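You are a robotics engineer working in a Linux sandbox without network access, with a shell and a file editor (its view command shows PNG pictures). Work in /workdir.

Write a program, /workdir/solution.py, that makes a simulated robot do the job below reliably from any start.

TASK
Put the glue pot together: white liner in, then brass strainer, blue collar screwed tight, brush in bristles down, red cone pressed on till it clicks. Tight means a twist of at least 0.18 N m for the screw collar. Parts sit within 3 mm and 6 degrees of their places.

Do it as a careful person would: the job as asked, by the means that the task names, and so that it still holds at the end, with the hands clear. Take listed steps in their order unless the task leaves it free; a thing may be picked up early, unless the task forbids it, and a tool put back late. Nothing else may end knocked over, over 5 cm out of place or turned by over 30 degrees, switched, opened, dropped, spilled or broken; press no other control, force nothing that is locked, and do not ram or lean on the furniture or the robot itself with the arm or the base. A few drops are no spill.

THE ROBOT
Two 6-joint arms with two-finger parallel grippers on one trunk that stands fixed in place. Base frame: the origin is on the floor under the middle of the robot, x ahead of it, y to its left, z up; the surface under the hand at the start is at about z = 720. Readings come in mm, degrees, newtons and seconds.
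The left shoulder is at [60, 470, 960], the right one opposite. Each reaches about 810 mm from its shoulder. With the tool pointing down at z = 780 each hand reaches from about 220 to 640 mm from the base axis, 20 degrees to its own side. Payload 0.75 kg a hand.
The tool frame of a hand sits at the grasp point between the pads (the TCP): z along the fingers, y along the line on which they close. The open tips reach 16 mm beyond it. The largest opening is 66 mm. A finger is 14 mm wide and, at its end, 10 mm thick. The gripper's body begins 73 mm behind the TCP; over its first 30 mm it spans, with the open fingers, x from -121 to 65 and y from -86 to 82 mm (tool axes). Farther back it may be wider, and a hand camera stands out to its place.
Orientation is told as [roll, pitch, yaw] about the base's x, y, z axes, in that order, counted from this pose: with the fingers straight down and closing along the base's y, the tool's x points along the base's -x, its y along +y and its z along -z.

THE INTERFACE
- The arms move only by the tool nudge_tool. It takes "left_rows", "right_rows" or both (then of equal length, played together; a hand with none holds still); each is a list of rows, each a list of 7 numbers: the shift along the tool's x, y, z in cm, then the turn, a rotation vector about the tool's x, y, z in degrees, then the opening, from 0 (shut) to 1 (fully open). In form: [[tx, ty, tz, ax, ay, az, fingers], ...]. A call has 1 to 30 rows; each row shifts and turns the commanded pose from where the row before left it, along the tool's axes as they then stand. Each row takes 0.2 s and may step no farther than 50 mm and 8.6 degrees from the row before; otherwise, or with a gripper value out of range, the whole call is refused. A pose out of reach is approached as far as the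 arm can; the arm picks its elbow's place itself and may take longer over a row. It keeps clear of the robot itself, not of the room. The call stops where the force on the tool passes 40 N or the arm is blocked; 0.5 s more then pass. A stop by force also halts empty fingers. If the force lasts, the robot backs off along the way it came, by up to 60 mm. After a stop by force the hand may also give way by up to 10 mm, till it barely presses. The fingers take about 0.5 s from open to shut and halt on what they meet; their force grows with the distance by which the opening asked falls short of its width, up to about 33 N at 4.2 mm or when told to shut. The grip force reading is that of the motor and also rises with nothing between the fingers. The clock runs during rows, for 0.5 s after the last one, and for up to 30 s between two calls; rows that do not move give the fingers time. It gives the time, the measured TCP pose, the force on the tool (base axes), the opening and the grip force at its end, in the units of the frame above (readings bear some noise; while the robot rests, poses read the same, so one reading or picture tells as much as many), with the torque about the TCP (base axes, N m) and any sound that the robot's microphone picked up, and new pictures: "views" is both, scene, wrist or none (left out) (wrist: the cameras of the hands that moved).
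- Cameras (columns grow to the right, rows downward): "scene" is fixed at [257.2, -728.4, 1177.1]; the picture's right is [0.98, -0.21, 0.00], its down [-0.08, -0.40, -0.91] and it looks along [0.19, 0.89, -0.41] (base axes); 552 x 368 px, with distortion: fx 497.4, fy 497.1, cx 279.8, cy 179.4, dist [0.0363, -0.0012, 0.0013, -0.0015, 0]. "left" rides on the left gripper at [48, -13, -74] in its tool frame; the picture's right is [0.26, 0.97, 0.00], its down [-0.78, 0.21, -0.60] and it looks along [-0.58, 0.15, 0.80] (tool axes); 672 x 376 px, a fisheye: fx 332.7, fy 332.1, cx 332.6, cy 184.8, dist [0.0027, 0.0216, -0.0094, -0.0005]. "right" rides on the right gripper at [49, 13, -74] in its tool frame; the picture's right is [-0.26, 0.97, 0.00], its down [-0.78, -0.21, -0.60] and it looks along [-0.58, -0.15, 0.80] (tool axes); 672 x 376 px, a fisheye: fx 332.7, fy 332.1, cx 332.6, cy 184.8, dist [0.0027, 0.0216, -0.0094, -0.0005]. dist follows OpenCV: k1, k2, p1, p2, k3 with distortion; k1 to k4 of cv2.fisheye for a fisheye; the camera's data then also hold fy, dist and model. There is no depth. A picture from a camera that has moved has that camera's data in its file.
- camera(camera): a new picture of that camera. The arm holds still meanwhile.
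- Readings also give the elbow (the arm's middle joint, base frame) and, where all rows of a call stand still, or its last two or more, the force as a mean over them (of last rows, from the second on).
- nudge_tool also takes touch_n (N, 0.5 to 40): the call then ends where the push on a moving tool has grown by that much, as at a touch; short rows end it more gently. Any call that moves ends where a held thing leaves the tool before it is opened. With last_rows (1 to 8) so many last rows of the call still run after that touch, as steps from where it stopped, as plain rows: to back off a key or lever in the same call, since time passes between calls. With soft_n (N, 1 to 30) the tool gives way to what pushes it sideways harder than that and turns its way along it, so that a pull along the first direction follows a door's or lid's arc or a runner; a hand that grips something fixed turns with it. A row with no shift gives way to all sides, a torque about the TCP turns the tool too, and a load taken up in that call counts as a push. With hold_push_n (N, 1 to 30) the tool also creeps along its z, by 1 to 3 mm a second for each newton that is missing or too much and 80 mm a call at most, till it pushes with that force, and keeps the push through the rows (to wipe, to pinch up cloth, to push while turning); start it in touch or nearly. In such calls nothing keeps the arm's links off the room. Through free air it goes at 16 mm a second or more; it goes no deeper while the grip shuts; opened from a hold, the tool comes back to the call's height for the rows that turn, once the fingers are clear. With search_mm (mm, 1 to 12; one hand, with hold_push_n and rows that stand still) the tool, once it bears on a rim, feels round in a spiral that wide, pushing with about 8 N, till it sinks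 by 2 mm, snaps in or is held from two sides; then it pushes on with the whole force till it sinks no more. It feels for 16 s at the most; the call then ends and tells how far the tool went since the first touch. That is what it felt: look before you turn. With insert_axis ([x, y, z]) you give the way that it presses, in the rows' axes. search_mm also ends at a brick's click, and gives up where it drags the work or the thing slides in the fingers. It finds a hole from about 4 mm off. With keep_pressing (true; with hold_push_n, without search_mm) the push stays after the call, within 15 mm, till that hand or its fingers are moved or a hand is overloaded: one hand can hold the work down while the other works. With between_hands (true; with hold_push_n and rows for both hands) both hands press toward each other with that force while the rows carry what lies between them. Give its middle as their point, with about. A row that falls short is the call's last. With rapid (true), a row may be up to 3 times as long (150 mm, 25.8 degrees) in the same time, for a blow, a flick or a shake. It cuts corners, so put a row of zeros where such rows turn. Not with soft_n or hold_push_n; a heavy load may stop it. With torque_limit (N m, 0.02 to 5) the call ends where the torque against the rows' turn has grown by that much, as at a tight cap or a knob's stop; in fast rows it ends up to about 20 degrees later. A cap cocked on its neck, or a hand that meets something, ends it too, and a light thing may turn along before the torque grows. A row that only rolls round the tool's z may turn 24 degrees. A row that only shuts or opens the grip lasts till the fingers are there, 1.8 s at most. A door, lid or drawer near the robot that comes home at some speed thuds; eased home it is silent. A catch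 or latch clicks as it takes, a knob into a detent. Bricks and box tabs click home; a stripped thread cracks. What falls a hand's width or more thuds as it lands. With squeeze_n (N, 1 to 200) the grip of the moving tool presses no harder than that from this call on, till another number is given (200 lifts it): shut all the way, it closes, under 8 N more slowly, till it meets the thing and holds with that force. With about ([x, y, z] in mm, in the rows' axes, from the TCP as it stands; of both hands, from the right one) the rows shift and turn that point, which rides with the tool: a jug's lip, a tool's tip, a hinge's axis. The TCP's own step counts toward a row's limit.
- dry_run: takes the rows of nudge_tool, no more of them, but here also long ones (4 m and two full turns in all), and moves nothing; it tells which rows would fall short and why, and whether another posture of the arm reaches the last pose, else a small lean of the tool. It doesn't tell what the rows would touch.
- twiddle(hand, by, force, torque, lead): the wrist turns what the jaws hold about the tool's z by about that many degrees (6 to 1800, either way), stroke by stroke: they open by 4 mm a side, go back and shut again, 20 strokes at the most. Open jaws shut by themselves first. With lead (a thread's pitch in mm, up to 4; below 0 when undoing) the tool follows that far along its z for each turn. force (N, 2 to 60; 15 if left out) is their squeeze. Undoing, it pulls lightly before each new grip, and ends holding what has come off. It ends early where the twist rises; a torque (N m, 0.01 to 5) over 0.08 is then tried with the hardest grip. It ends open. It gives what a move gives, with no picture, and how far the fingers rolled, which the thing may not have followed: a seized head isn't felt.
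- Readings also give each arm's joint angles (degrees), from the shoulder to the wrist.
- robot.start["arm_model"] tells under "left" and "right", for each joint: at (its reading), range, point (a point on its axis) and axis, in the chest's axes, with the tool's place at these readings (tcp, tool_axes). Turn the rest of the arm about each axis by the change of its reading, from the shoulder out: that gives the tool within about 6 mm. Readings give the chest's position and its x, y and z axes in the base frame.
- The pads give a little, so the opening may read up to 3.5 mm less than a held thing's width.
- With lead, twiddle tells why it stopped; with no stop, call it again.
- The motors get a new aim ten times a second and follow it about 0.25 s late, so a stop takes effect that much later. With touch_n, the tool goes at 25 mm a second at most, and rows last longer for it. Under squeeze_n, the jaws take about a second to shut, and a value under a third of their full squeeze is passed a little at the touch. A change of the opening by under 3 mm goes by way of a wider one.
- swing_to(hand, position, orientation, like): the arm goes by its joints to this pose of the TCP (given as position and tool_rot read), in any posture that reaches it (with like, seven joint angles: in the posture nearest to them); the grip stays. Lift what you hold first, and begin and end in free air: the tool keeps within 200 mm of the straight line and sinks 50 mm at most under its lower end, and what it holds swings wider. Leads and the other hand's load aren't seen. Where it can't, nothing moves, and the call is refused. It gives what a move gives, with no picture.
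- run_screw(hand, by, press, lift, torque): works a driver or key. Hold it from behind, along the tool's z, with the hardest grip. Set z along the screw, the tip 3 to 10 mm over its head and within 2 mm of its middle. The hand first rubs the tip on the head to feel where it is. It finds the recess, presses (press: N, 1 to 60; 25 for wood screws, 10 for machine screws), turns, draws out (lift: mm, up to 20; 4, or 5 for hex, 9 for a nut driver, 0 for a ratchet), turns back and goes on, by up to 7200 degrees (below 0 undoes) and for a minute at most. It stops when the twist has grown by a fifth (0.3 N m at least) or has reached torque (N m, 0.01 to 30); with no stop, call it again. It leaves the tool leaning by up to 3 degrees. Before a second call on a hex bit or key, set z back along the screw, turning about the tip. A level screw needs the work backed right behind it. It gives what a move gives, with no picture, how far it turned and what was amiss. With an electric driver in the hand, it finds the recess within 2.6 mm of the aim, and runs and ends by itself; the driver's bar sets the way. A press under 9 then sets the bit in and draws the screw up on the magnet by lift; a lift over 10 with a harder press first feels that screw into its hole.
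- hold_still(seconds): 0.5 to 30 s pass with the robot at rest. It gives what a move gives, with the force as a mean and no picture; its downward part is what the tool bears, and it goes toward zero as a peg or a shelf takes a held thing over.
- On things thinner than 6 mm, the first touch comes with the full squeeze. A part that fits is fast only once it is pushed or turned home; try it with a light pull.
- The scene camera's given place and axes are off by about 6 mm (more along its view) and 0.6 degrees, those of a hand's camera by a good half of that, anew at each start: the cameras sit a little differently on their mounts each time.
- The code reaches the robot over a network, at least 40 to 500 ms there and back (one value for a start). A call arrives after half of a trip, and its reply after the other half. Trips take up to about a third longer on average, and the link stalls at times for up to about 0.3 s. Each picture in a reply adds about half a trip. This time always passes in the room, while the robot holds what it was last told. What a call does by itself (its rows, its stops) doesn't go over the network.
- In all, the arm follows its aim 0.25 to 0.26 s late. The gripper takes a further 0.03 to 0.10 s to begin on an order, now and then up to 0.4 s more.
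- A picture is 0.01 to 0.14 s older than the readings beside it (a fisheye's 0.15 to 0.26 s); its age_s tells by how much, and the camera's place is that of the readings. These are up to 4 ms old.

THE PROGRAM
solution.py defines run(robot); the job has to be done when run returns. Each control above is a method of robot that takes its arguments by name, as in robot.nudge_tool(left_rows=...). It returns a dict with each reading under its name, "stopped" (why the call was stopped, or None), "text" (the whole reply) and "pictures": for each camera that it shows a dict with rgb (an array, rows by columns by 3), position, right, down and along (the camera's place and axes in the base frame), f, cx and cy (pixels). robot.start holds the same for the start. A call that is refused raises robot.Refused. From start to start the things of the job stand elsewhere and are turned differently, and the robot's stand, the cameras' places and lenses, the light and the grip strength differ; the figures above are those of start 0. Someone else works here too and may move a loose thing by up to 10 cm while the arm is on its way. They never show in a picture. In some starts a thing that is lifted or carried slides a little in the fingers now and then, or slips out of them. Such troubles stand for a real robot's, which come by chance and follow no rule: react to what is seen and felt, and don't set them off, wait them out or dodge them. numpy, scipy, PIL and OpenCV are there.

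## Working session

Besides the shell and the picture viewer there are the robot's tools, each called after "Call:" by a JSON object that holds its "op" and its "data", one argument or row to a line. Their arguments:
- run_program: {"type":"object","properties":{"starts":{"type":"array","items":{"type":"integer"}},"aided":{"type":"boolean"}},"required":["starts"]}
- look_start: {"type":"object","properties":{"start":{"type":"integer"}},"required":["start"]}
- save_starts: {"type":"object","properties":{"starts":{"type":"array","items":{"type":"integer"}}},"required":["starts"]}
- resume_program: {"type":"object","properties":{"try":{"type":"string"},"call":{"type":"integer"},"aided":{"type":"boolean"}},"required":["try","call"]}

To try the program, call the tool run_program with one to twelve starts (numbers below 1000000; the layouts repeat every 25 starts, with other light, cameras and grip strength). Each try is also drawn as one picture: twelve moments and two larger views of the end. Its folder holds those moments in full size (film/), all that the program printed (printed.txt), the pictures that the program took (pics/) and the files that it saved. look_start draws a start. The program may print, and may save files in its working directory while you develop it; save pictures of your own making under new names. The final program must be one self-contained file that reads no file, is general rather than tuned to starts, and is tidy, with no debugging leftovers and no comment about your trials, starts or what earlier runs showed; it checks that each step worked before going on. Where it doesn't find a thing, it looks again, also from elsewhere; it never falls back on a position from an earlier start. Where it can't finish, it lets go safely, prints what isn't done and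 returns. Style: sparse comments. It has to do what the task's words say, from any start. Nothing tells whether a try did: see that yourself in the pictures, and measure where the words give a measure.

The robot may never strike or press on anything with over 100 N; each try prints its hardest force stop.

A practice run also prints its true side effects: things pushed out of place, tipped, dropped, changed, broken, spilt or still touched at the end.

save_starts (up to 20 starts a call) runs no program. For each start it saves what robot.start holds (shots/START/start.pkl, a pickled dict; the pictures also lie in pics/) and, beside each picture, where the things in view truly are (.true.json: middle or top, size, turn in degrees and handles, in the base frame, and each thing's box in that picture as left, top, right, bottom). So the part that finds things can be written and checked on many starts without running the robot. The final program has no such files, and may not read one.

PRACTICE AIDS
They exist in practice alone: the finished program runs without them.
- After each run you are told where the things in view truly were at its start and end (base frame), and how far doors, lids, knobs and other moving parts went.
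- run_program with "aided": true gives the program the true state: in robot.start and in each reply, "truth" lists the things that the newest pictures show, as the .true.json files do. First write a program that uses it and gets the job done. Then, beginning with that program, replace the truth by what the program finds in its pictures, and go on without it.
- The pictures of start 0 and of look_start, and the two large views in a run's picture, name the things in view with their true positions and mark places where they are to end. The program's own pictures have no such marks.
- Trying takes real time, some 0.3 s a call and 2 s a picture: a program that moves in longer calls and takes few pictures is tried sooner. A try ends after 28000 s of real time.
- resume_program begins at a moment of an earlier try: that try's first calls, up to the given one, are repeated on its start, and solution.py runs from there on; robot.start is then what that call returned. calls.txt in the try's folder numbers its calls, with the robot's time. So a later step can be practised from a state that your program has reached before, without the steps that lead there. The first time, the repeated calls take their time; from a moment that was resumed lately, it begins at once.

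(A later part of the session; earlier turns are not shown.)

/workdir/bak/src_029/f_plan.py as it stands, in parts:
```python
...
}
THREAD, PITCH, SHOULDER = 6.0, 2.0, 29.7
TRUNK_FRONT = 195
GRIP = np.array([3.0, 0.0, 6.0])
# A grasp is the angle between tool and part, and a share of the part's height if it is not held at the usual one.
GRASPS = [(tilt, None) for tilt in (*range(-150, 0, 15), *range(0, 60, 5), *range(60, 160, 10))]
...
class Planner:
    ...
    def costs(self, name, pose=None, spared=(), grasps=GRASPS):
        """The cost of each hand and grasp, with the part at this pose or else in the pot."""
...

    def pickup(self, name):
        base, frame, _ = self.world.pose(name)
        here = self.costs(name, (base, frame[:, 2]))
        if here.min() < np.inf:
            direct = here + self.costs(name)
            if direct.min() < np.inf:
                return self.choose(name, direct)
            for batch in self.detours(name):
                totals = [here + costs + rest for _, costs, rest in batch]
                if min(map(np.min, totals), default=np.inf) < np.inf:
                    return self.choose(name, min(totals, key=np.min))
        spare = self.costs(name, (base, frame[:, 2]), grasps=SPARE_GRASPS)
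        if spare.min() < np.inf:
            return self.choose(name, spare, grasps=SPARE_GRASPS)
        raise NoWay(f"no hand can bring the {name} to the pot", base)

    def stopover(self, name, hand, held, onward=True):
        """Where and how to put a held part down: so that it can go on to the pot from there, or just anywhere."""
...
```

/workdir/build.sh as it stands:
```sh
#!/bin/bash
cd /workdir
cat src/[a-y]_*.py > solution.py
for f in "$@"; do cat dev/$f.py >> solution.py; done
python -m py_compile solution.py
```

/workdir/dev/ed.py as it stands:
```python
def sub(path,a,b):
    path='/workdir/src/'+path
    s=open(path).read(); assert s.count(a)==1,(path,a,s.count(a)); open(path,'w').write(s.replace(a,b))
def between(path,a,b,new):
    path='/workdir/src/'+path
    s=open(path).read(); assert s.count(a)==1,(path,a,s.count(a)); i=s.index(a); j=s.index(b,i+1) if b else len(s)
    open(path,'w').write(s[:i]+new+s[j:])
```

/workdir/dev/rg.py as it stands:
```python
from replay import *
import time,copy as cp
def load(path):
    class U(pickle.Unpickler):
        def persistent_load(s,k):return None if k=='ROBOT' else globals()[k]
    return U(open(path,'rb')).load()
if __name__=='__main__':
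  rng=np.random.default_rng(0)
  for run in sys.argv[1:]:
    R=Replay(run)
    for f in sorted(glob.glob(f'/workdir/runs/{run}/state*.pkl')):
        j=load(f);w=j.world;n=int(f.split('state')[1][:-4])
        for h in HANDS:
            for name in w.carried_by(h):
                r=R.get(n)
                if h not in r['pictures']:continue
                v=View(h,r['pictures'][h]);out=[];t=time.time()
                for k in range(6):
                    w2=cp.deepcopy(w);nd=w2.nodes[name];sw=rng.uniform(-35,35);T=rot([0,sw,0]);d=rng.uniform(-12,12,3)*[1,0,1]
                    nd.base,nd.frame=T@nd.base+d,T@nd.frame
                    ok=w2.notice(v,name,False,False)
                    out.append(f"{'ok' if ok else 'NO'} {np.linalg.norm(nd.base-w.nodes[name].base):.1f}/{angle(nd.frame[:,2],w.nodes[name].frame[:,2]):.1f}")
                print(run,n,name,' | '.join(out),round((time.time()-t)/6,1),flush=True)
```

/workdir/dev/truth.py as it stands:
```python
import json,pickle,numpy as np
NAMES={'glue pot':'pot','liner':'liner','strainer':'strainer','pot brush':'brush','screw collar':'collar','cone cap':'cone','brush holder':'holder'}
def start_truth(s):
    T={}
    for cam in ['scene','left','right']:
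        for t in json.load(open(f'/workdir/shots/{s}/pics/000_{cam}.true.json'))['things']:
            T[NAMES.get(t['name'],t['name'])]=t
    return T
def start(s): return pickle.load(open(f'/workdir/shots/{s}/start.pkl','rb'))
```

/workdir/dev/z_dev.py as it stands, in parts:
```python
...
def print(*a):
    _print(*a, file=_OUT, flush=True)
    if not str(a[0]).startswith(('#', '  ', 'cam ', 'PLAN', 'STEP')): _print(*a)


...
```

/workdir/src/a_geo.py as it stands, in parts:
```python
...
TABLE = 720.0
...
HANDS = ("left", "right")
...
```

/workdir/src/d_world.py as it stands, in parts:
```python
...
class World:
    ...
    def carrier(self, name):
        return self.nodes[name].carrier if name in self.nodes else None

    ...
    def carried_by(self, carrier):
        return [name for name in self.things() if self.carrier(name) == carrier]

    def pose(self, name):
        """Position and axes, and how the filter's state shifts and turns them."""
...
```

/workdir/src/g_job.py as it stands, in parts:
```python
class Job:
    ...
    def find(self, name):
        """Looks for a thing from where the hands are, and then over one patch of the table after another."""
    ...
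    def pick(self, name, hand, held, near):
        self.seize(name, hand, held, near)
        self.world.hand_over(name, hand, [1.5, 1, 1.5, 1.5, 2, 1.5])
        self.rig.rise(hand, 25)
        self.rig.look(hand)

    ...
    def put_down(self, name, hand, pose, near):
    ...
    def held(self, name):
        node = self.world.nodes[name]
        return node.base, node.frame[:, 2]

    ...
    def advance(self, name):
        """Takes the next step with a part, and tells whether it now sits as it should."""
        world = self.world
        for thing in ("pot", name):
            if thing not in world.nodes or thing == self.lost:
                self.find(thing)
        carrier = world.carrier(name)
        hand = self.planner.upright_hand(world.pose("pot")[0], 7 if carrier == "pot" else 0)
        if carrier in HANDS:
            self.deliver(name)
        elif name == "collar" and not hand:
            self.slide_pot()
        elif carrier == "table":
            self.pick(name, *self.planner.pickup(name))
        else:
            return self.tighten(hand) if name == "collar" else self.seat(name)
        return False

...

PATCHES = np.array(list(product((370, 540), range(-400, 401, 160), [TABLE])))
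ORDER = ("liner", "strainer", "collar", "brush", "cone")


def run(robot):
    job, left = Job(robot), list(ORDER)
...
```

Call:
{"op": "run_program", "data": {
  "starts": [69,70,71,72,73,74],
  "aided": true
}}

```text
start 69: the program ran to its end; ended at 1012 s after 312 calls; force stops 0; side effects: none; picture: runs/032_start69/film.png
truly, at the start (base frame, mm): glue pot middle [497.0, -56.0, 759.0], turned -83.0 degrees; liner middle [491.0, 95.0, 755.0], turned -174.0 degrees; strainer middle [537.0, 187.0, 755.0], turned 119.0 degrees; pot brush middle [641.0, -119.0, 777.0], turned -94.0 degrees; screw collar middle [522.0, -190.0, 740.0], turned -61.0 degrees; cone cap middle [630.0, -266.0, 748.0], turned -70.0 degrees; gluer switch middle [732.0, 205.0, 831.0], turned to -45.0 degrees (shut -45.0, open 45.0); belt switch middle [732.0, 262.0, 831.0], turned to -45.0 degrees (shut -45.0, open 45.0); belt speed dial middle [732.0, 319.0, 831.0], turned to -45.0 degrees (shut -45.0, open 45.0); brush holder middle [642.0, -60.0, 749.0], turned -90.0 degrees; heater switch middle [732.0, 376.0, 831.0], turned to -45.0 degrees (shut -45.0, open 45.0)
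truly, at the end (base frame, mm): glue pot middle [485.0, -62.0, 759.0], turned -87.0 degrees; screw collar middle [485.0, -62.0, 810.0], turned -99.0 degrees; cone cap middle [485.0, -62.0, 849.0], turned -146.0 degrees; heater switch middle [732.0, 376.0, 831.0], turned to -45.0 degrees (shut -45.0, open 45.0); belt speed dial middle [732.0, 319.0, 831.0], turned to -45.0 degrees (shut -45.0, open 45.0); temperature dial middle [732.0, 433.0, 831.0], turned to 0.0 degrees (shut -45.0, open 45.0); belt switch middle [732.0, 262.0, 831.0], turned to -45.0 degrees (shut -45.0, open 45.0); gluer switch middle [732.0, 205.0, 831.0], turned to -45.0 degrees (shut -45.0, open 45.0)
truly, parts that move: gluer switch turns from -45 (shut) to 45 (open) degrees: -45 at the start, -45 to -45 on the way, -45 at the end; belt switch turns from -45 (shut) to 45 (open) degrees: -45 at the start, -45 to -45 on the way, -45 at the end; belt speed dial turns from -45 (shut) to 45 (open) degrees: -45 at the start, -45 to -45 on the way, -45 at the end; heater switch turns from -45 (shut) to 45 (open) degrees: -45 at the start, -45 to -45 on the way, -45 at the end; temperature dial turns from -45 (shut) to 45 (open) degrees: 0 at the start, 0 to 0 on the way, 0 at the end; glue roller turns from 0 (shut) to 360 (open) degrees: 0 at the start, 0 to 0 on the way, 0 at the end
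DROP liner at [491.8 -27.3 843.1]
With the liner: dropped on purpose.
DROP strainer at [532.  185.2 826.9]
With the strainer: dropped on purpose.
DROP collar at [ 518.8 -189.9  866.2]
With the collar: dropped on purpose.
DROP brush at [604.1 -97.9 872.3]
With the brush: dropped on purpose.
DROP cone at [ 619.2 -270.3  906.5]
With the cone: dropped on purpose.
The glue pot is put together.
real 1339 cpu 399 calls 312

start 70: the program ran to its end; ended at 1039 s after 276 calls; force stops 0; side effects: none; picture: runs/032_start70/film.png
truly, at the start (base frame, mm): glue pot middle [370.0, 140.0, 759.0], turned -90.0 degrees; liner middle [377.0, 294.0, 755.0], turned 59.0 degrees; strainer middle [367.0, 379.0, 755.0], turned 37.0 degrees; pot brush middle [351.0, -74.0, 777.0], turned -73.0 degrees; screw collar middle [328.0, 19.0, 740.0], turned -18.0 degrees; cone cap middle [498.0, -3.0, 748.0], turned -39.0 degrees; belt switch middle [582.0, 462.0, 831.0], turned to -45.0 degrees (shut -45.0, open 45.0); gluer switch middle [582.0, 405.0, 831.0], turned to -45.0 degrees (shut -45.0, open 45.0); belt speed dial middle [582.0, 519.0, 831.0], turned to -45.0 degrees (shut -45.0, open 45.0); heater switch middle [582.0, 576.0, 831.0], turned to -45.0 degrees (shut -45.0, open 45.0); brush holder middle [492.0, 140.0, 749.0], turned -90.0 degrees; temperature dial middle [582.0, 633.0, 831.0], turned to 0.0 degrees (shut -45.0, open 45.0)
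truly, at the end (base frame, mm): glue pot middle [370.0, 140.0, 759.0], turned -90.0 degrees; screw collar middle [370.0, 140.0, 810.0], turned 48.0 degrees; cone cap middle [370.0, 140.0, 849.0], turned 51.0 degrees; belt switch middle [582.0, 462.0, 831.0], turned to -45.0 degrees (shut -45.0, open 45.0); gluer switch middle [582.0, 405.0, 831.0], turned to -45.0 degrees (shut -45.0, open 45.0); belt speed dial middle [582.0, 519.0, 831.0], turned to -45.0 degrees (shut -45.0, open 45.0); brush holder middle [492.0, 140.0, 749.0], turned -90.0 degrees
truly, parts that move: belt switch turns from -45 (shut) to 45 (open) degrees: -45 at the start, -45 to -45 on the way, -45 at the end; gluer switch turns from -45 (shut) to 45 (open) degrees: -45 at the start, -45 to -45 on the way, -45 at the end; belt speed dial turns from -45 (shut) to 45 (open) degrees: -45 at the start, -45 to -45 on the way, -45 at the end; heater switch turns from -45 (shut) to 45 (open) degrees: -45 at the start, -45 to -45 on the way, -45 at the end; temperature dial turns from -45 (shut) to 45 (open) degrees: 0 at the start, 0 to 0 on the way, 0 at the end
DROP liner at [390.  225.6 844.3]
With the liner: dropped on purpose.
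DROP strainer at [374.3 381.  826.7]
With the strainer: dropped on purpose.
With the collar: stopped in row 10 (left hand): the held thing left the tool; the commanded pose is now the measured one.
DROP brush at [390.   85.4 893.7]
With the brush: dropped on purpose.
DROP cone at [491.9  11.3 912. ]
With the cone: dropped on purpose.
The glue pot is put together.
real 1303 cpu 396 calls 276

start 71: the program ran to its end; ended at 1001 s after 289 calls; force stops 0; side effects: none; picture: runs/032_start71/film.png
truly, at the start (base frame, mm): glue pot middle [424.0, 27.0, 759.0], turned -89.0 degrees; liner middle [481.0, 216.0, 755.0], turned 94.0 degrees; strainer middle [366.0, 173.0, 755.0], turned -38.0 degrees; pot brush middle [528.0, -188.0, 777.0], turned 155.0 degrees; screw collar middle [395.0, -172.0, 740.0], turned -162.0 degrees; cone cap middle [538.0, 95.0, 748.0], turned -110.0 degrees; brush holder middle [542.0, -10.0, 749.0], turned -90.0 degrees; gluer switch middle [632.0, 255.0, 831.0], turned to -45.0 degrees (shut -45.0, open 45.0); belt switch middle [632.0, 312.0, 831.0], turned to -45.0 degrees (shut -45.0, open 45.0); belt speed dial middle [632.0, 369.0, 831.0], turned to -45.0 degrees (shut -45.0, open 45.0)
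truly, at the end (base frame, mm): glue pot middle [427.0, 25.0, 759.0], turned -92.0 degrees; screw collar middle [427.0, 25.0, 810.0], turned -155.0 degrees; cone cap middle [427.0, 25.0, 849.0], turned 106.0 degrees; belt speed dial middle [632.0, 369.0, 831.0], turned to -45.0 degrees (shut -45.0, open 45.0); belt switch middle [632.0, 312.0, 831.0], turned to -45.0 degrees (shut -45.0, open 45.0); heater switch middle [632.0, 426.0, 831.0], turned to -45.0 degrees (shut -45.0, open 45.0); gluer switch middle [632.0, 255.0, 831.0], turned to -45.0 degrees (shut -45.0, open 45.0); temperature dial middle [632.0, 483.0, 831.0], turned to 0.0 degrees (shut -45.0, open 45.0)
truly, parts that move: gluer switch turns from -45 (shut) to 45 (open) degrees: -45 at the start, -45 to -45 on the way, -45 at the end; belt switch turns from -45 (shut) to 45 (open) degrees: -45 at the start, -45 to -45 on the way, -45 at the end; belt speed dial turns from -45 (shut) to 45 (open) degrees: -45 at the start, -45 to -45 on the way, -45 at the end; heater switch turns from -45 (shut) to 45 (open) degrees: -45 at the start, -45 to -45 on the way, -45 at the end; temperature dial turns from -45 (shut) to 45 (open) degrees: 0 at the start, 0 to 0 on the way, 0 at the end
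DROP liner at [478.6 216.1 785.8]
With the liner: dropped on purpose.
DROP strainer at [363.  170.2 864.4]
With the strainer: dropped on purpose.
DROP collar at [ 412.9 -128.1  867.8]
With the collar: dropped on purpose.
DROP brush at [ 529.2 -184.9  883.8]
With the brush: dropped on purpose.
DROP cone at [532.9 101.8 893.7]
With the cone: dropped on purpose.
The glue pot is put together.
real 1232 cpu 376 calls 289

start 72: the program ran to its end; ended at 168 s after 42 calls; force stops 0; side effects: none; picture: runs/032_start72/film.png
truly, at the start (base frame, mm): glue pot middle [383.0, 62.0, 759.0], turned -87.0 degrees; liner middle [341.0, 206.0, 755.0], turned -20.0 degrees; strainer middle [469.0, 296.0, 755.0], turned -73.0 degrees; pot brush middle [307.0, -47.0, 777.0], turned -176.0 degrees; screw collar middle [375.0, -101.0, 740.0], turned 179.0 degrees; cone cap middle [430.0, 178.0, 748.0], turned 120.0 degrees; gluer switch middle [582.0, 355.0, 831.0], turned to -45.0 degrees (shut -45.0, open 45.0); brush holder middle [492.0, 90.0, 749.0], turned -90.0 degrees; belt switch middle [582.0, 412.0, 831.0], turned to -45.0 degrees (shut -45.0, open 45.0); belt speed dial middle [582.0, 469.0, 831.0], turned to -45.0 degrees (shut -45.0, open 45.0); heater switch middle [582.0, 526.0, 831.0], turned to -45.0 degrees (shut -45.0, open 45.0)
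truly, at the end (base frame, mm): glue pot middle [383.0, 62.0, 759.0], turned -87.0 degrees; liner middle [428.0, 146.0, 744.0], turned -96.0 degrees; strainer middle [469.0, 296.0, 755.0], turned -73.0 degrees; pot brush middle [307.0, -47.0, 777.0], turned -176.0 degrees; screw collar middle [375.0, -101.0, 740.0], turned 179.0 degrees; cone cap middle [436.0, 189.0, 748.0], turned 121.0 degrees; gluer switch middle [582.0, 355.0, 831.0], turned to -45.0 degrees (shut -45.0, open 45.0); belt switch middle [582.0, 412.0, 831.0], turned to -45.0 degrees (shut -45.0, open 45.0); belt speed dial middle [582.0, 469.0, 831.0], turned to -45.0 degrees (shut -45.0, open 45.0); heater switch middle [582.0, 526.0, 831.0], turned to -45.0 degrees (shut -45.0, open 45.0); temperature dial middle [582.0, 583.0, 831.0], turned to 0.0 degrees (shut -45.0, open 45.0); brush holder middle [492.0, 90.0, 749.0], turned -90.0 degrees
truly, parts that move: gluer switch turns from -45 (shut) to 45 (open) degrees: -45 at the start, -45 to -45 on the way, -45 at the end; belt switch turns from -45 (shut) to 45 (open) degrees: -45 at the start, -45 to -45 on the way, -45 at the end; belt speed dial turns from -45 (shut) to 45 (open) degrees: -45 at the start, -45 to -45 on the way, -45 at the end; heater switch turns from -45 (shut) to 45 (open) degrees: -45 at the start, -45 to -45 on the way, -45 at the end; temperature dial turns from -45 (shut) to 45 (open) degrees: 0 at the start, 0 to 0 on the way, 0 at the end
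DROP liner at [371.1 141.  851.5]
With the liner: dropped on purpose.
With the liner: no hand can bring the liner to the pot.
With the liner: no hand can bring the liner to the pot.
With the liner: no hand can bring the liner to the pot.
With the liner: no hand can bring the liner to the pot.
With the liner: no hand can bring the liner to the pot.
With the liner: no hand can bring the liner to the pot.
With the liner: no hand can bring the liner to the pot.
With the liner: no hand can bring the liner to the pot.
Giving up: the liner does not get into its place.
Not done: liner, strainer, collar, brush, cone.
real 253 cpu 80 calls 42

start 73: the program ran to its end; ended at 1231 s after 325 calls; force stops 0; side effects: none; picture: runs/032_start73/film.png
truly, at the start (base frame, mm): glue pot middle [362.0, -104.0, 759.0], turned 4.0 degrees; liner middle [306.0, 129.0, 755.0], turned 140.0 degrees; strainer middle [429.0, 44.0, 755.0], turned -106.0 degrees; pot brush middle [470.0, -278.0, 777.0], turned -54.0 degrees; screw collar middle [341.0, -264.0, 740.0], turned -38.0 degrees; cone cap middle [473.0, -186.0, 748.0], turned 178.0 degrees; brush holder middle [492.0, -60.0, 749.0], turned -90.0 degrees; gluer switch middle [582.0, 205.0, 831.0], turned to -45.0 degrees (shut -45.0, open 45.0); belt switch middle [582.0, 262.0, 831.0], turned to -45.0 degrees (shut -45.0, open 45.0)
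truly, at the end (base frame, mm): glue pot middle [363.0, -103.0, 759.0], turned 4.0 degrees; screw collar middle [363.0, -103.0, 810.0], turned -38.0 degrees; cone cap middle [363.0, -103.0, 849.0], turned 96.0 degrees; heater switch middle [582.0, 376.0, 831.0], turned to -45.0 degrees (shut -45.0, open 45.0); belt speed dial middle [582.0, 319.0, 831.0], turned to -45.0 degrees (shut -45.0, open 45.0); temperature dial middle [582.0, 433.0, 831.0], turned to 0.0 degrees (shut -45.0, open 45.0); belt switch middle [582.0, 262.0, 831.0], turned to -45.0 degrees (shut -45.0, open 45.0); gluer switch middle [582.0, 205.0, 831.0], turned to -45.0 degrees (shut -45.0, open 45.0); brush holder middle [492.0, -61.0, 749.0], turned -89.0 degrees
truly, parts that move: gluer switch turns from -45 (shut) to 45 (open) degrees: -45 at the start, -45 to -45 on the way, -45 at the end; belt switch turns from -45 (shut) to 45 (open) degrees: -45 at the start, -45 to -45 on the way, -45 at the end; belt speed dial turns from -45 (shut) to 45 (open) degrees: -45 at the start, -45 to -45 on the way, -45 at the end; temperature dial turns from -45 (shut) to 45 (open) degrees: 0 at the start, 0 to 0 on the way, 0 at the end; heater switch turns from -45 (shut) to 45 (open) degrees: -45 at the start, -45 to -45 on the way, -45 at the end
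DROP liner at [340.1  84.7 859.7]
With the liner: dropped on purpose.
DROP strainer at [427.   44.7 852.8]
With the strainer: dropped on purpose.
With the strainer: stopped in row 13 (left hand): the held thing left the tool; the commanded pose is now the measured one.
With the strainer: the strainer does not go in.
DROP collar at [ 338.  -264.2  865.2]
With the collar: dropped on purpose.
DROP brush at [ 396.3 -142.9  891.1]
With the brush: dropped on purpose.
DROP cone at [ 468.5 -189.5  847.6]
With the cone: dropped on purpose.
With the cone: out of reach.
The glue pot is put together.
real 1687 cpu 653 calls 325

start 74: the program ran to its end; ended at 591 s after 131 calls; force stops 0; side effects: none; picture: runs/032_start74/film.png
truly, at the start (base frame, mm): glue pot middle [465.0, -72.0, 759.0], turned -85.0 degrees; liner middle [494.0, 154.0, 755.0], turned 82.0 degrees; strainer middle [517.0, 51.0, 755.0], turned -72.0 degrees; pot brush middle [590.0, 113.0, 777.0], turned -55.0 degrees; screw collar middle [425.0, 54.0, 740.0], turned 10.0 degrees; cone cap middle [432.0, -181.0, 748.0], turned 7.0 degrees; gluer switch middle [682.0, 205.0, 831.0], turned to -45.0 degrees (shut -45.0, open 45.0); belt switch middle [682.0, 262.0, 831.0], turned to -45.0 degrees (shut -45.0, open 45.0); belt speed dial middle [682.0, 319.0, 831.0], turned to -45.0 degrees (shut -45.0, open 45.0); heater switch middle [682.0, 376.0, 831.0], turned to -45.0 degrees (shut -45.0, open 45.0); temperature dial middle [682.0, 433.0, 831.0], turned to 0.0 degrees (shut -45.0, open 45.0); brush holder middle [592.0, -60.0, 749.0], turned -90.0 degrees
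truly, at the end (base frame, mm): glue pot middle [466.0, -73.0, 759.0], turned -85.0 degrees; liner middle [465.0, -73.0, 772.0], turned -163.0 degrees; strainer middle [485.0, 18.0, 742.0], turned 173.0 degrees; pot brush middle [590.0, 113.0, 777.0], turned -55.0 degrees; screw collar middle [428.0, 53.0, 740.0], turned 10.0 degrees; cone cap middle [432.0, -181.0, 748.0], turned 7.0 degrees; heater switch middle [682.0, 376.0, 831.0], turned to -45.0 degrees (shut -45.0, open 45.0); belt speed dial middle [682.0, 319.0, 831.0], turned to -45.0 degrees (shut -45.0, open 45.0); temperature dial middle [682.0, 433.0, 831.0], turned to 0.0 degrees (shut -45.0, open 45.0); belt switch middle [682.0, 262.0, 831.0], turned to -45.0 degrees (shut -45.0, open 45.0); gluer switch middle [682.0, 205.0, 831.0], turned to -45.0 degrees (shut -45.0, open 45.0)
truly, parts that move: gluer switch turns from -45 (shut) to 45 (open) degrees: -45 at the start, -45 to -45 on the way, -45 at the end; belt switch turns from -45 (shut) to 45 (open) degrees: -45 at the start, -45 to -45 on the way, -45 at the end; belt speed dial turns from -45 (shut) to 45 (open) degrees: -45 at the start, -45 to -45 on the way, -45 at the end; heater switch turns from -45 (shut) to 45 (open) degrees: -45 at the start, -45 to -45 on the way, -45 at the end; temperature dial turns from -45 (shut) to 45 (open) degrees: 0 at the start, 0 to 0 on the way, 0 at the end
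DROP liner at [489.3 154.1 825.9]
With the liner: dropped on purpose.
DROP strainer at [482.7 -27.5 860.1]
With the strainer: dropped on purpose.
With the strainer: no hand can bring the strainer to the pot.
With the strainer: no hand can bring the strainer to the pot.
With the strainer: the fingers do not get round the strainer.
With the strainer: no hand can bring the strainer to the pot.
With the strainer: the fingers do not get round the strainer.
With the strainer: no hand can bring the strainer to the pot.
With the strainer: no hand can bring the strainer to the pot.
With the strainer: no hand can bring the strainer to the pot.
Giving up: the strainer does not get into its place.
Not done: strainer, collar, brush, cone.
real 804 cpu 293 calls 131
```

```bash
cd /workdir && ls runs/032_start72/pics | tail -5; ls runs/032_start74/pics | tail -8; python - <<'E'
import cv2,glob,numpy as np
ims=[]
for r in ('032_start72','032_start74'):
    fs=sorted(glob.glob(f'/workdir/runs/{r}/pics/*_left.png')+glob.glob(f'/workdir/runs/{r}/pics/*_right.png'))[-2:]
    print(fs)
    ims.append(np.hstack([cv2.imread(f) for f in fs]))
cv2.imwrite('/tmp/o.png',np.vstack(ims))
E
```

```text
053_left.png
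056_left.json
056_left.png
059_left.json
059_left.png
145_left.json
145_left.png
148_left.json
148_left.png
156_right.json
156_right.png
160_left.json
160_left.png
['/workdir/runs/032_start72/pics/056_left.png', '/workdir/runs/032_start72/pics/059_left.png']
['/workdir/runs/032_start74/pics/156_right.png', '/workdir/runs/032_start74/pics/160_left.png']
```

View /tmp/o.png

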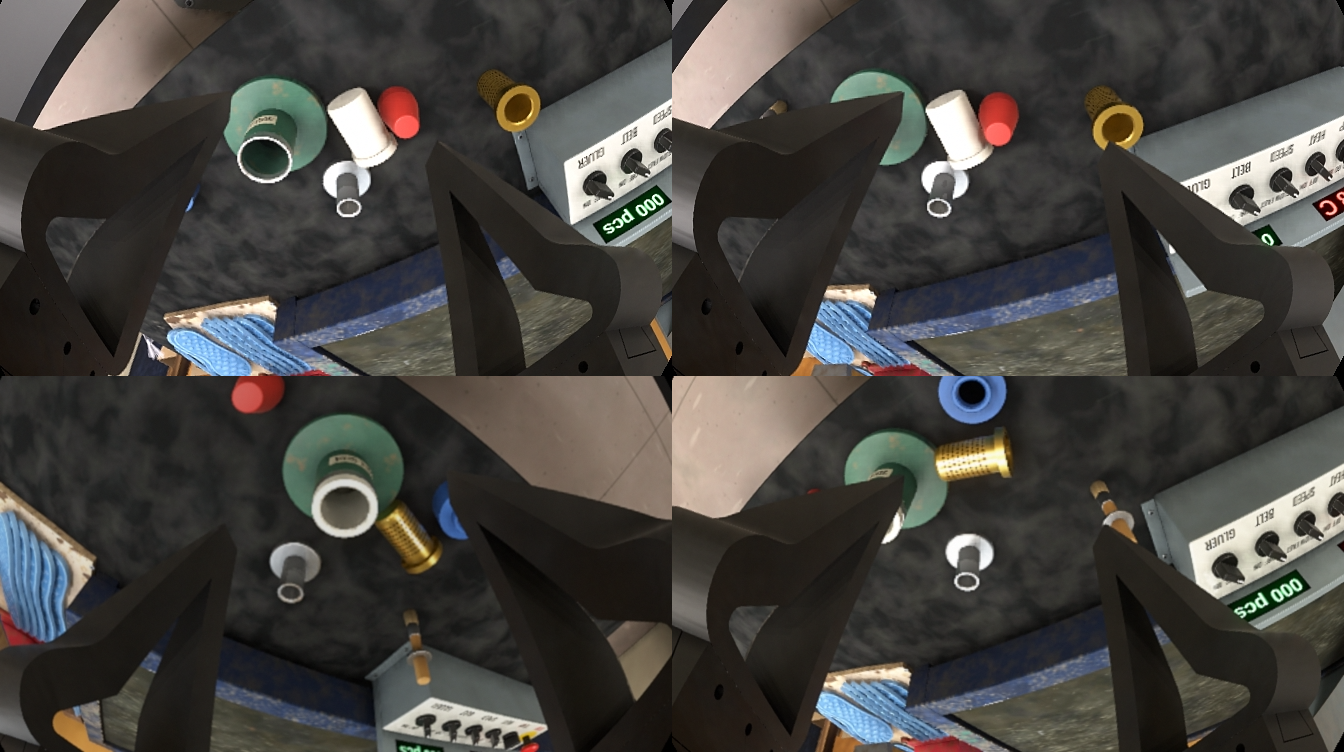

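```bash
cd /workdir && ./build.sh && cat dev/mc.py; cat dev/lib.py | head -30; ls runs/032_start72/*.pkl runs/032_start74/*.pkl; grep -E "^#|STEP|miss|With|PLAN" runs/032_start74/debug.txt | cut -c1-200 | awk '/DROP strainer|With the strainer: dropped/{c=1} c==1' | head -60
```

```text
# Monte Carlo: can a part that has fallen and rolled be picked up?
from rg import *
def cases(run,rng,count):
    for f in sorted(glob.glob(f'/workdir/runs/{run}/state*.pkl'),key=lambda f:int(f.split('state')[1][:-4])):
        j0=load(f);names=[n for h in HANDS for n in j0.world.carried_by(h)]
        if not names:continue
        name=names[0]
        for k in range(count):
            j=cp.deepcopy(j0);w=j.world;sh=SHAPES[name];ob=j.rig.obstacles([name]);a,b=w.pose(name)[0],w.pose('pot')[0];z=w.pose('table')[0][2]
            def gap(p,fr):
                base=sh.resting(p,fr);g=j.rig.clearance(sh.hull@fr.T+base,ob)
                return min(g,min(sh.distance((o[0].hull@o[2].T+o[1]-base)@fr).min() for o in ob),w.chart.margin(sh.hull@fr.T+base,True).min()+8)
            while True:
                p=a+rng.uniform(0,.7)*(b-a)+rng.normal(0,25,3);p[2]=z;hd=rng.uniform(0,360);fr=sh.lying(hd)
                if gap(p,fr)>0:break
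            way=rot([0,0,hd+90])[:,0];d=rng.exponential(70);touch=False
            for s in np.arange(0,d,2):
                if gap(p+2*way,fr)<0.5:touch=True;break
                p=p+2*way
            if w.chart.margin(p)<0:continue
            w.set_down(name,sh.resting(p,fr),fr,1)
            yield j,name,p,hd,touch
if __name__=='__main__':
  from collections import Counter
  C=Counter();rng=np.random.default_rng(1)
  for run in sys.argv[1:]:
    for j,name,p,hd,touch in cases(run,rng,6):
        w=j.world;P=j.planner;base,fr,_=w.pose(name);pose=(base,fr[:,2])
        if P.costs(name,pose).min()<np.inf:r='std'
        elif P.costs(name,pose,grasps=SPARE_GRASPS).min()<np.inf:r='spare'
        else:
            r='none'
            for n in w.carried_by('table'):
                if n!=name and min(P.costs(name,pose,[n],g).min() for g in(GRASPS,SPARE_GRASPS))<np.inf:r+=' '+(n if n in('pot','holder') else 'part')
            if r=='none':r+=' reach' if min(P.costs(name,pose,list(SHAPES),g).min() for g in(GRASPS,SPARE_GRASPS))==np.inf else ' many'
        C[name,r]+=1
  for k in sorted(C):print(k,C[k])
import sys,glob,pickle,types
src=''.join(open(f).read() for f in sorted(glob.glob('/workdir/src/[a-y]_*.py')))
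exec(compile(src,'core','exec'))
from truth import *
np.set_printoptions(suppress=True,precision=2,linewidth=200)
def paint(im,v,pts,col=(255,0,255),s=2):
    for p in v.pixels(pts):cv2.circle(im,(int((p[0]+.5)*s*16-8),int((p[1]+.5)*s*16-8)),12,col,-1,cv2.LINE_AA,4)
def big(v,s=2):return cv2.resize(np.clip(255*(v.image/255)**.75,0,255).astype(np.uint8)[:,:,::-1],None,fx=s,fy=s,interpolation=cv2.INTER_CUBIC)
runs/032_start72/log.pkl
runs/032_start72/state22.pkl
runs/032_start74/log.pkl
runs/032_start74/state21.pkl
runs/032_start74/state37.pkl
runs/032_start74/state45.pkl
runs/032_start74/state54.pkl
runs/032_start74/state66.pkl
runs/032_start74/state67.pkl
runs/032_start74/state78.pkl
With the strainer: dropped on purpose.
#82 t345.8 nudge l n25  p[484.2 -38.9 939.9] F[-2.8  4.9  0. ] Tz-0.03 op65.4/0.0 
STEP find strainer
#84 t365.6 nudge l n30  p[361.  373.  984.6] F[ 7.1 -1.8  0.5] Tz0.05 op65.4/0.1 
#85 t372.2 nudge r n29  p[ 473.4 -134.3  949. ] F[-11.4  -9.9  -2.2] Tz0.01 op66.1/0.1 
#87 t383.7 nudge r n20  p[ 314.4 -149.3  953.3] F[5.1 8.  1.1] Tz0.02 op66.1/0.0 
With the strainer: no hand can bring the strainer to the pot.
#89 t396.5 nudge r n16  p[ 417.8 -117.6  965.2] F[-8.6 -7.4 -3.2] Tz-0.03 op66.1/0.2 
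With the strainer: no hand can bring the strainer to the pot.
#91 t408.7 nudge r n25  p[ 359.6 -372.   991.8] F[6.4 1.9 2.1] Tz0.07 op66.1/0.0 
#92 t415.6 nudge l n30  p[432.4  74.5 970.1] F[-9.5 11.9 -2.4] Tz-0.05 op65.4/0.1 
#93 t416.8 nudge l n2  p[432.   73.6 970.2] F[-5.9  7.9 -2.1] Tz-0.05 op65.4/0.0 
PLAN strainer left grasp (70, 0.2) cost 55 heading 68
STEP pick strainer left
#95 t431.2 nudge l n26  p[470.5  14.6 811.7] F[ 1.8 -1.8  3.3] Tz-0.04 op65.4/0.0 
#97 t440.4 nudge l n12  p[477.6  -2.6 791.8] F[-0.6  1.4  2.5] Tz-0.08 op65.4/0.0 
    miss [0.7 0.8 0.2]
    miss [0.8 1.1 0.2]
#99 t449.4 nudge l n10  p[479.2  -7.8 755.1] F[-3.5  3.9  9. ] Tz-0.03 op65.7/0.1 
    miss [4.8 9.7 0.8]
#101 t458.1 nudge l n5  p[479.4  -8.1 755.4] F[ 5.7 -6.8 17.2] Tz-0.09 op65.1/0.1 
    miss [ 5.1 10.1  1.4]
With the strainer: the fingers do not get round the strainer.
#102 t460.7 nudge l n9  p[477.6  -0.7 784.7] F[ 3.9 -4.2 -4.5] Tz0.02 op65.5/0.0 
#103 t462.4 nudge l n4  p[477.   -0.4 801.4] F[-0.3 -0.2 -4.6] Tz0.02 op65.5/0.0 
With the strainer: no hand can bring the strainer to the pot.
#104 t470.0 nudge l n30  p[384.  357.7 984.7] F[ 7.6 -2.9 -0.4] Tz0.09 op65.5/0.1 
#105 t472.3 nudge l n6  p[361.1 372.8 985.2] F[ 6.4 -1.1 -0.5] Tz0.03 op65.5/0.0 
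#106 t479.2 nudge r n30  p[448.2 -90.  967.4] F[-11.8 -12.2  -4.7] Tz0.04 op66.1/0.0 
#107 t480.4 nudge r n2  p[447.6 -88.7 967.2] F[-10.3 -10.   -4. ] Tz0.0 op66.1/0.2 
PLAN strainer left grasp (70, 0.2) cost 54 heading 68
STEP pick strainer left
#109 t493.2 nudge r n30  p[ 360.1 -369.7  992. ] F[7.5 1.6 1.7] Tz0.01 op66.1/0.0 
#110 t494.4 nudge r n2  p[ 358.6 -370.7  991.4] F[6.9 1.  1.6] Tz0.06 op66.1/0.1 
#111 t501.3 nudge l n30  p[489.1  74.5 863.2] F[-8.   7.9  0. ] Tz-0.03 op65.5/0.1 
#112 t503.6 nudge l n8  p[470.2   7.9 819.1] F[-8.9  9.2  1.8] Tz-0.02 op65.5/0.1 
#114 t514.1 nudge l n12  p[476.3  -2.4 790.4] F[-2.1  2.3  2.1] Tz-0.03 op65.5/0.1 
    miss [1.7 2.6 0.8]
#115 t516.7 nudge l n9  p[478.3  -2.9 794. ] F[-0.6  2.   2.2] Tz-0.04 op65.5/0.1 
    miss [1.  1.  0.2]
    miss [0.9 0.7 0.2]
#117 t525.8 nudge l n11  p[478.5  -8.6 755.2] F[-8.   8.   8.5] Tz-0.02 op66.0/0.5 
    miss [5.6 9.8 1.3]
#119 t535.1 nudge l n5  p[479.   -8.6 754.9] F[ 0.7 -5.1 15.2] Tz0.17 op64.8/0.2 
    miss [5.6 9.4 1.2]
With the strainer: the fingers do not get round the strainer.
#120 t537.8 nudge l n9  p[478.8  -0.6 785.9] F[ 6.9 -7.1 -4.2] Tz-0.06 op65.7/0.1 
#121 t539.5 nudge l n4  p[478.2  -0.3 803. ] F[-2.2  1.2 -3.5] Tz0.03 op65.7/0.1 
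With the strainer: no hand can bring the strainer to the pot.
#122 t547.2 nudge l n30  p[383.6 357.2 983.4] F[ 8.  -2.  -0.2] Tz0.05 op65.7/0.1 
#123 t549.1 nudge l n6  p[360.6 372.  983.8] F[ 5.4 -0.4 -1.2] Tz0.1 op65.7/0.0 
#124 t554.8 nudge r n24  p[ 405.5 -115.5  968.5] F[-8.  -8.6 -4. ] Tz0.0 op66.1/0.0 
With the strainer: no hand can bring the strainer to the pot.
#126 t567.1 nudge r n24  p[ 359.3 -370.5  990.7] F[7.4 2.2 0.8] Tz0.01 op66.1/0.0 
#127 t574.0 nudge l n30  p[447.9  77.8 978.6] F[-10.8  11.8  -4.6] Tz-0.03 op65.7/0.0 
#128 t575.7 nudge l n5  p[442.4  66.2 976. ] F[-8.5  9.9 -2.8] Tz-0.05 op65.7/0.1 
With the strainer: no hand can bring the strainer to the pot.
#130 t589.3 nudge l n30  p[372.6 363.8 989.6] F[ 7.3 -1.6  1.4] Tz-0.07 op65.7/0.0 
#131 t591.0 nudge l n5  p[364.4 371.6 986.1] F[ 8.5 -1.1  2.1] Tz-0.1 op65.7/0.0 
```

```bash
cd /workdir/dev && export OMP_NUM_THREADS=1 && (timeout 560 python mc.py 030_start45 030_start46 030_start47 030_start49 030_start50 030_start53 > /tmp/mc1.txt & timeout 560 python mc.py 031_start57 031_start59 031_start60 031_start65 031_start66 031_start68 > /tmp/mc2.txt; wait; cat /tmp/mc1.txt /tmp/mc2.txt | python -c "
import sys,re,collections
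C=collections.Counter()
for l in sys.stdin:
    m=re.match(r\"\('(\w+)', '(.*)'\) (\d+)\",l); C[m[2]]+=int(m[3]);C[m[1],m[2][:4]]+=int(m[3])
for k in sorted(C,key=str):print(k,C[k])")
```

```text
('brush', 'none') 13
('brush', 'spar') 4
('brush', 'std') 51
('collar', 'none') 6
('collar', 'std') 57
('cone', 'none') 8
('cone', 'spar') 2
('cone', 'std') 59
('liner', 'none') 9
('liner', 'spar') 5
('liner', 'std') 58
('strainer', 'none') 8
('strainer', 'spar') 3
('strainer', 'std') 59
none holder 3
none many 11
none part 12
none pot 3
none reach 15
spare 14
std 284
```

```bash
cd /workdir && cat > dev/e1.py <<'E'
from ed import *
sub('f_plan.py','''    def pickup(self, name):
''','''    def first_to_take(self, name):
        """The part itself, or a loose one beside it that is in the fingers' way."""
        base, frame, _ = self.world.pose(name)
        loose = [part for part in self.world.carried_by("table") if part in ORDER and part != name]
        return min([name, *loose],
                   key=lambda part: self.costs(name, (base, frame[:, 2]), [part]).min() + 15 * (part != name))

    def pickup(self, name):
''')
sub('f_plan.py','''THREAD, PITCH, SHOULDER''','''ORDER = ("liner", "strainer", "collar", "brush", "cone")
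THREAD, PITCH, SHOULDER''')
sub('g_job.py','''PATCHES = np.array(list(product((370, 540), range(-400, 401, 160), [TABLE])))
ORDER = ("liner", "strainer", "collar", "brush", "cone")


''','')
sub('f_plan.py','''TRUNK_FRONT = 195
''','''TRUNK_FRONT = 195
PATCHES = np.array(list(product((370, 540), range(-400, 401, 160), [TABLE])))
''')
sub('g_job.py','''        for thing in ("pot", name):
            if thing not in world.nodes or thing == self.lost:
                self.find(thing)
''','''        for thing in ("pot", *ORDER):
            if thing not in world.nodes or thing == self.lost:
                self.find(thing)
            if thing != name and (hand := world.carrier(thing)) in HANDS:
                self.put_down(thing, hand, *self.planner.stopover(thing, hand, self.held(thing)))
''')
sub('g_job.py','''            self.pick(name, *self.planner.pickup(name))
''','''            part = self.planner.first_to_take(name) if self.tries > 1 else name
            self.pick(part, *self.planner.pickup(part))
''')
E
cd dev && python e1.py && cd .. && ./build.sh z_dev z_drop && python dev/unused.py
```

```text
unused import os
unused import sys
unused def _load
unused local _after_absorb views
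unused local _after_absorb out
unused def persistent_id
unused local persistent_id s
unused def __getattr__
unused def persistent_load
unused local persistent_load s
long 1816 164
long 1865 168
long 1868 134
long 1869 263
long 1887 146
long 1901 132
long 1905 127
long 1912 176
long 1913 205
long 1934 128
```

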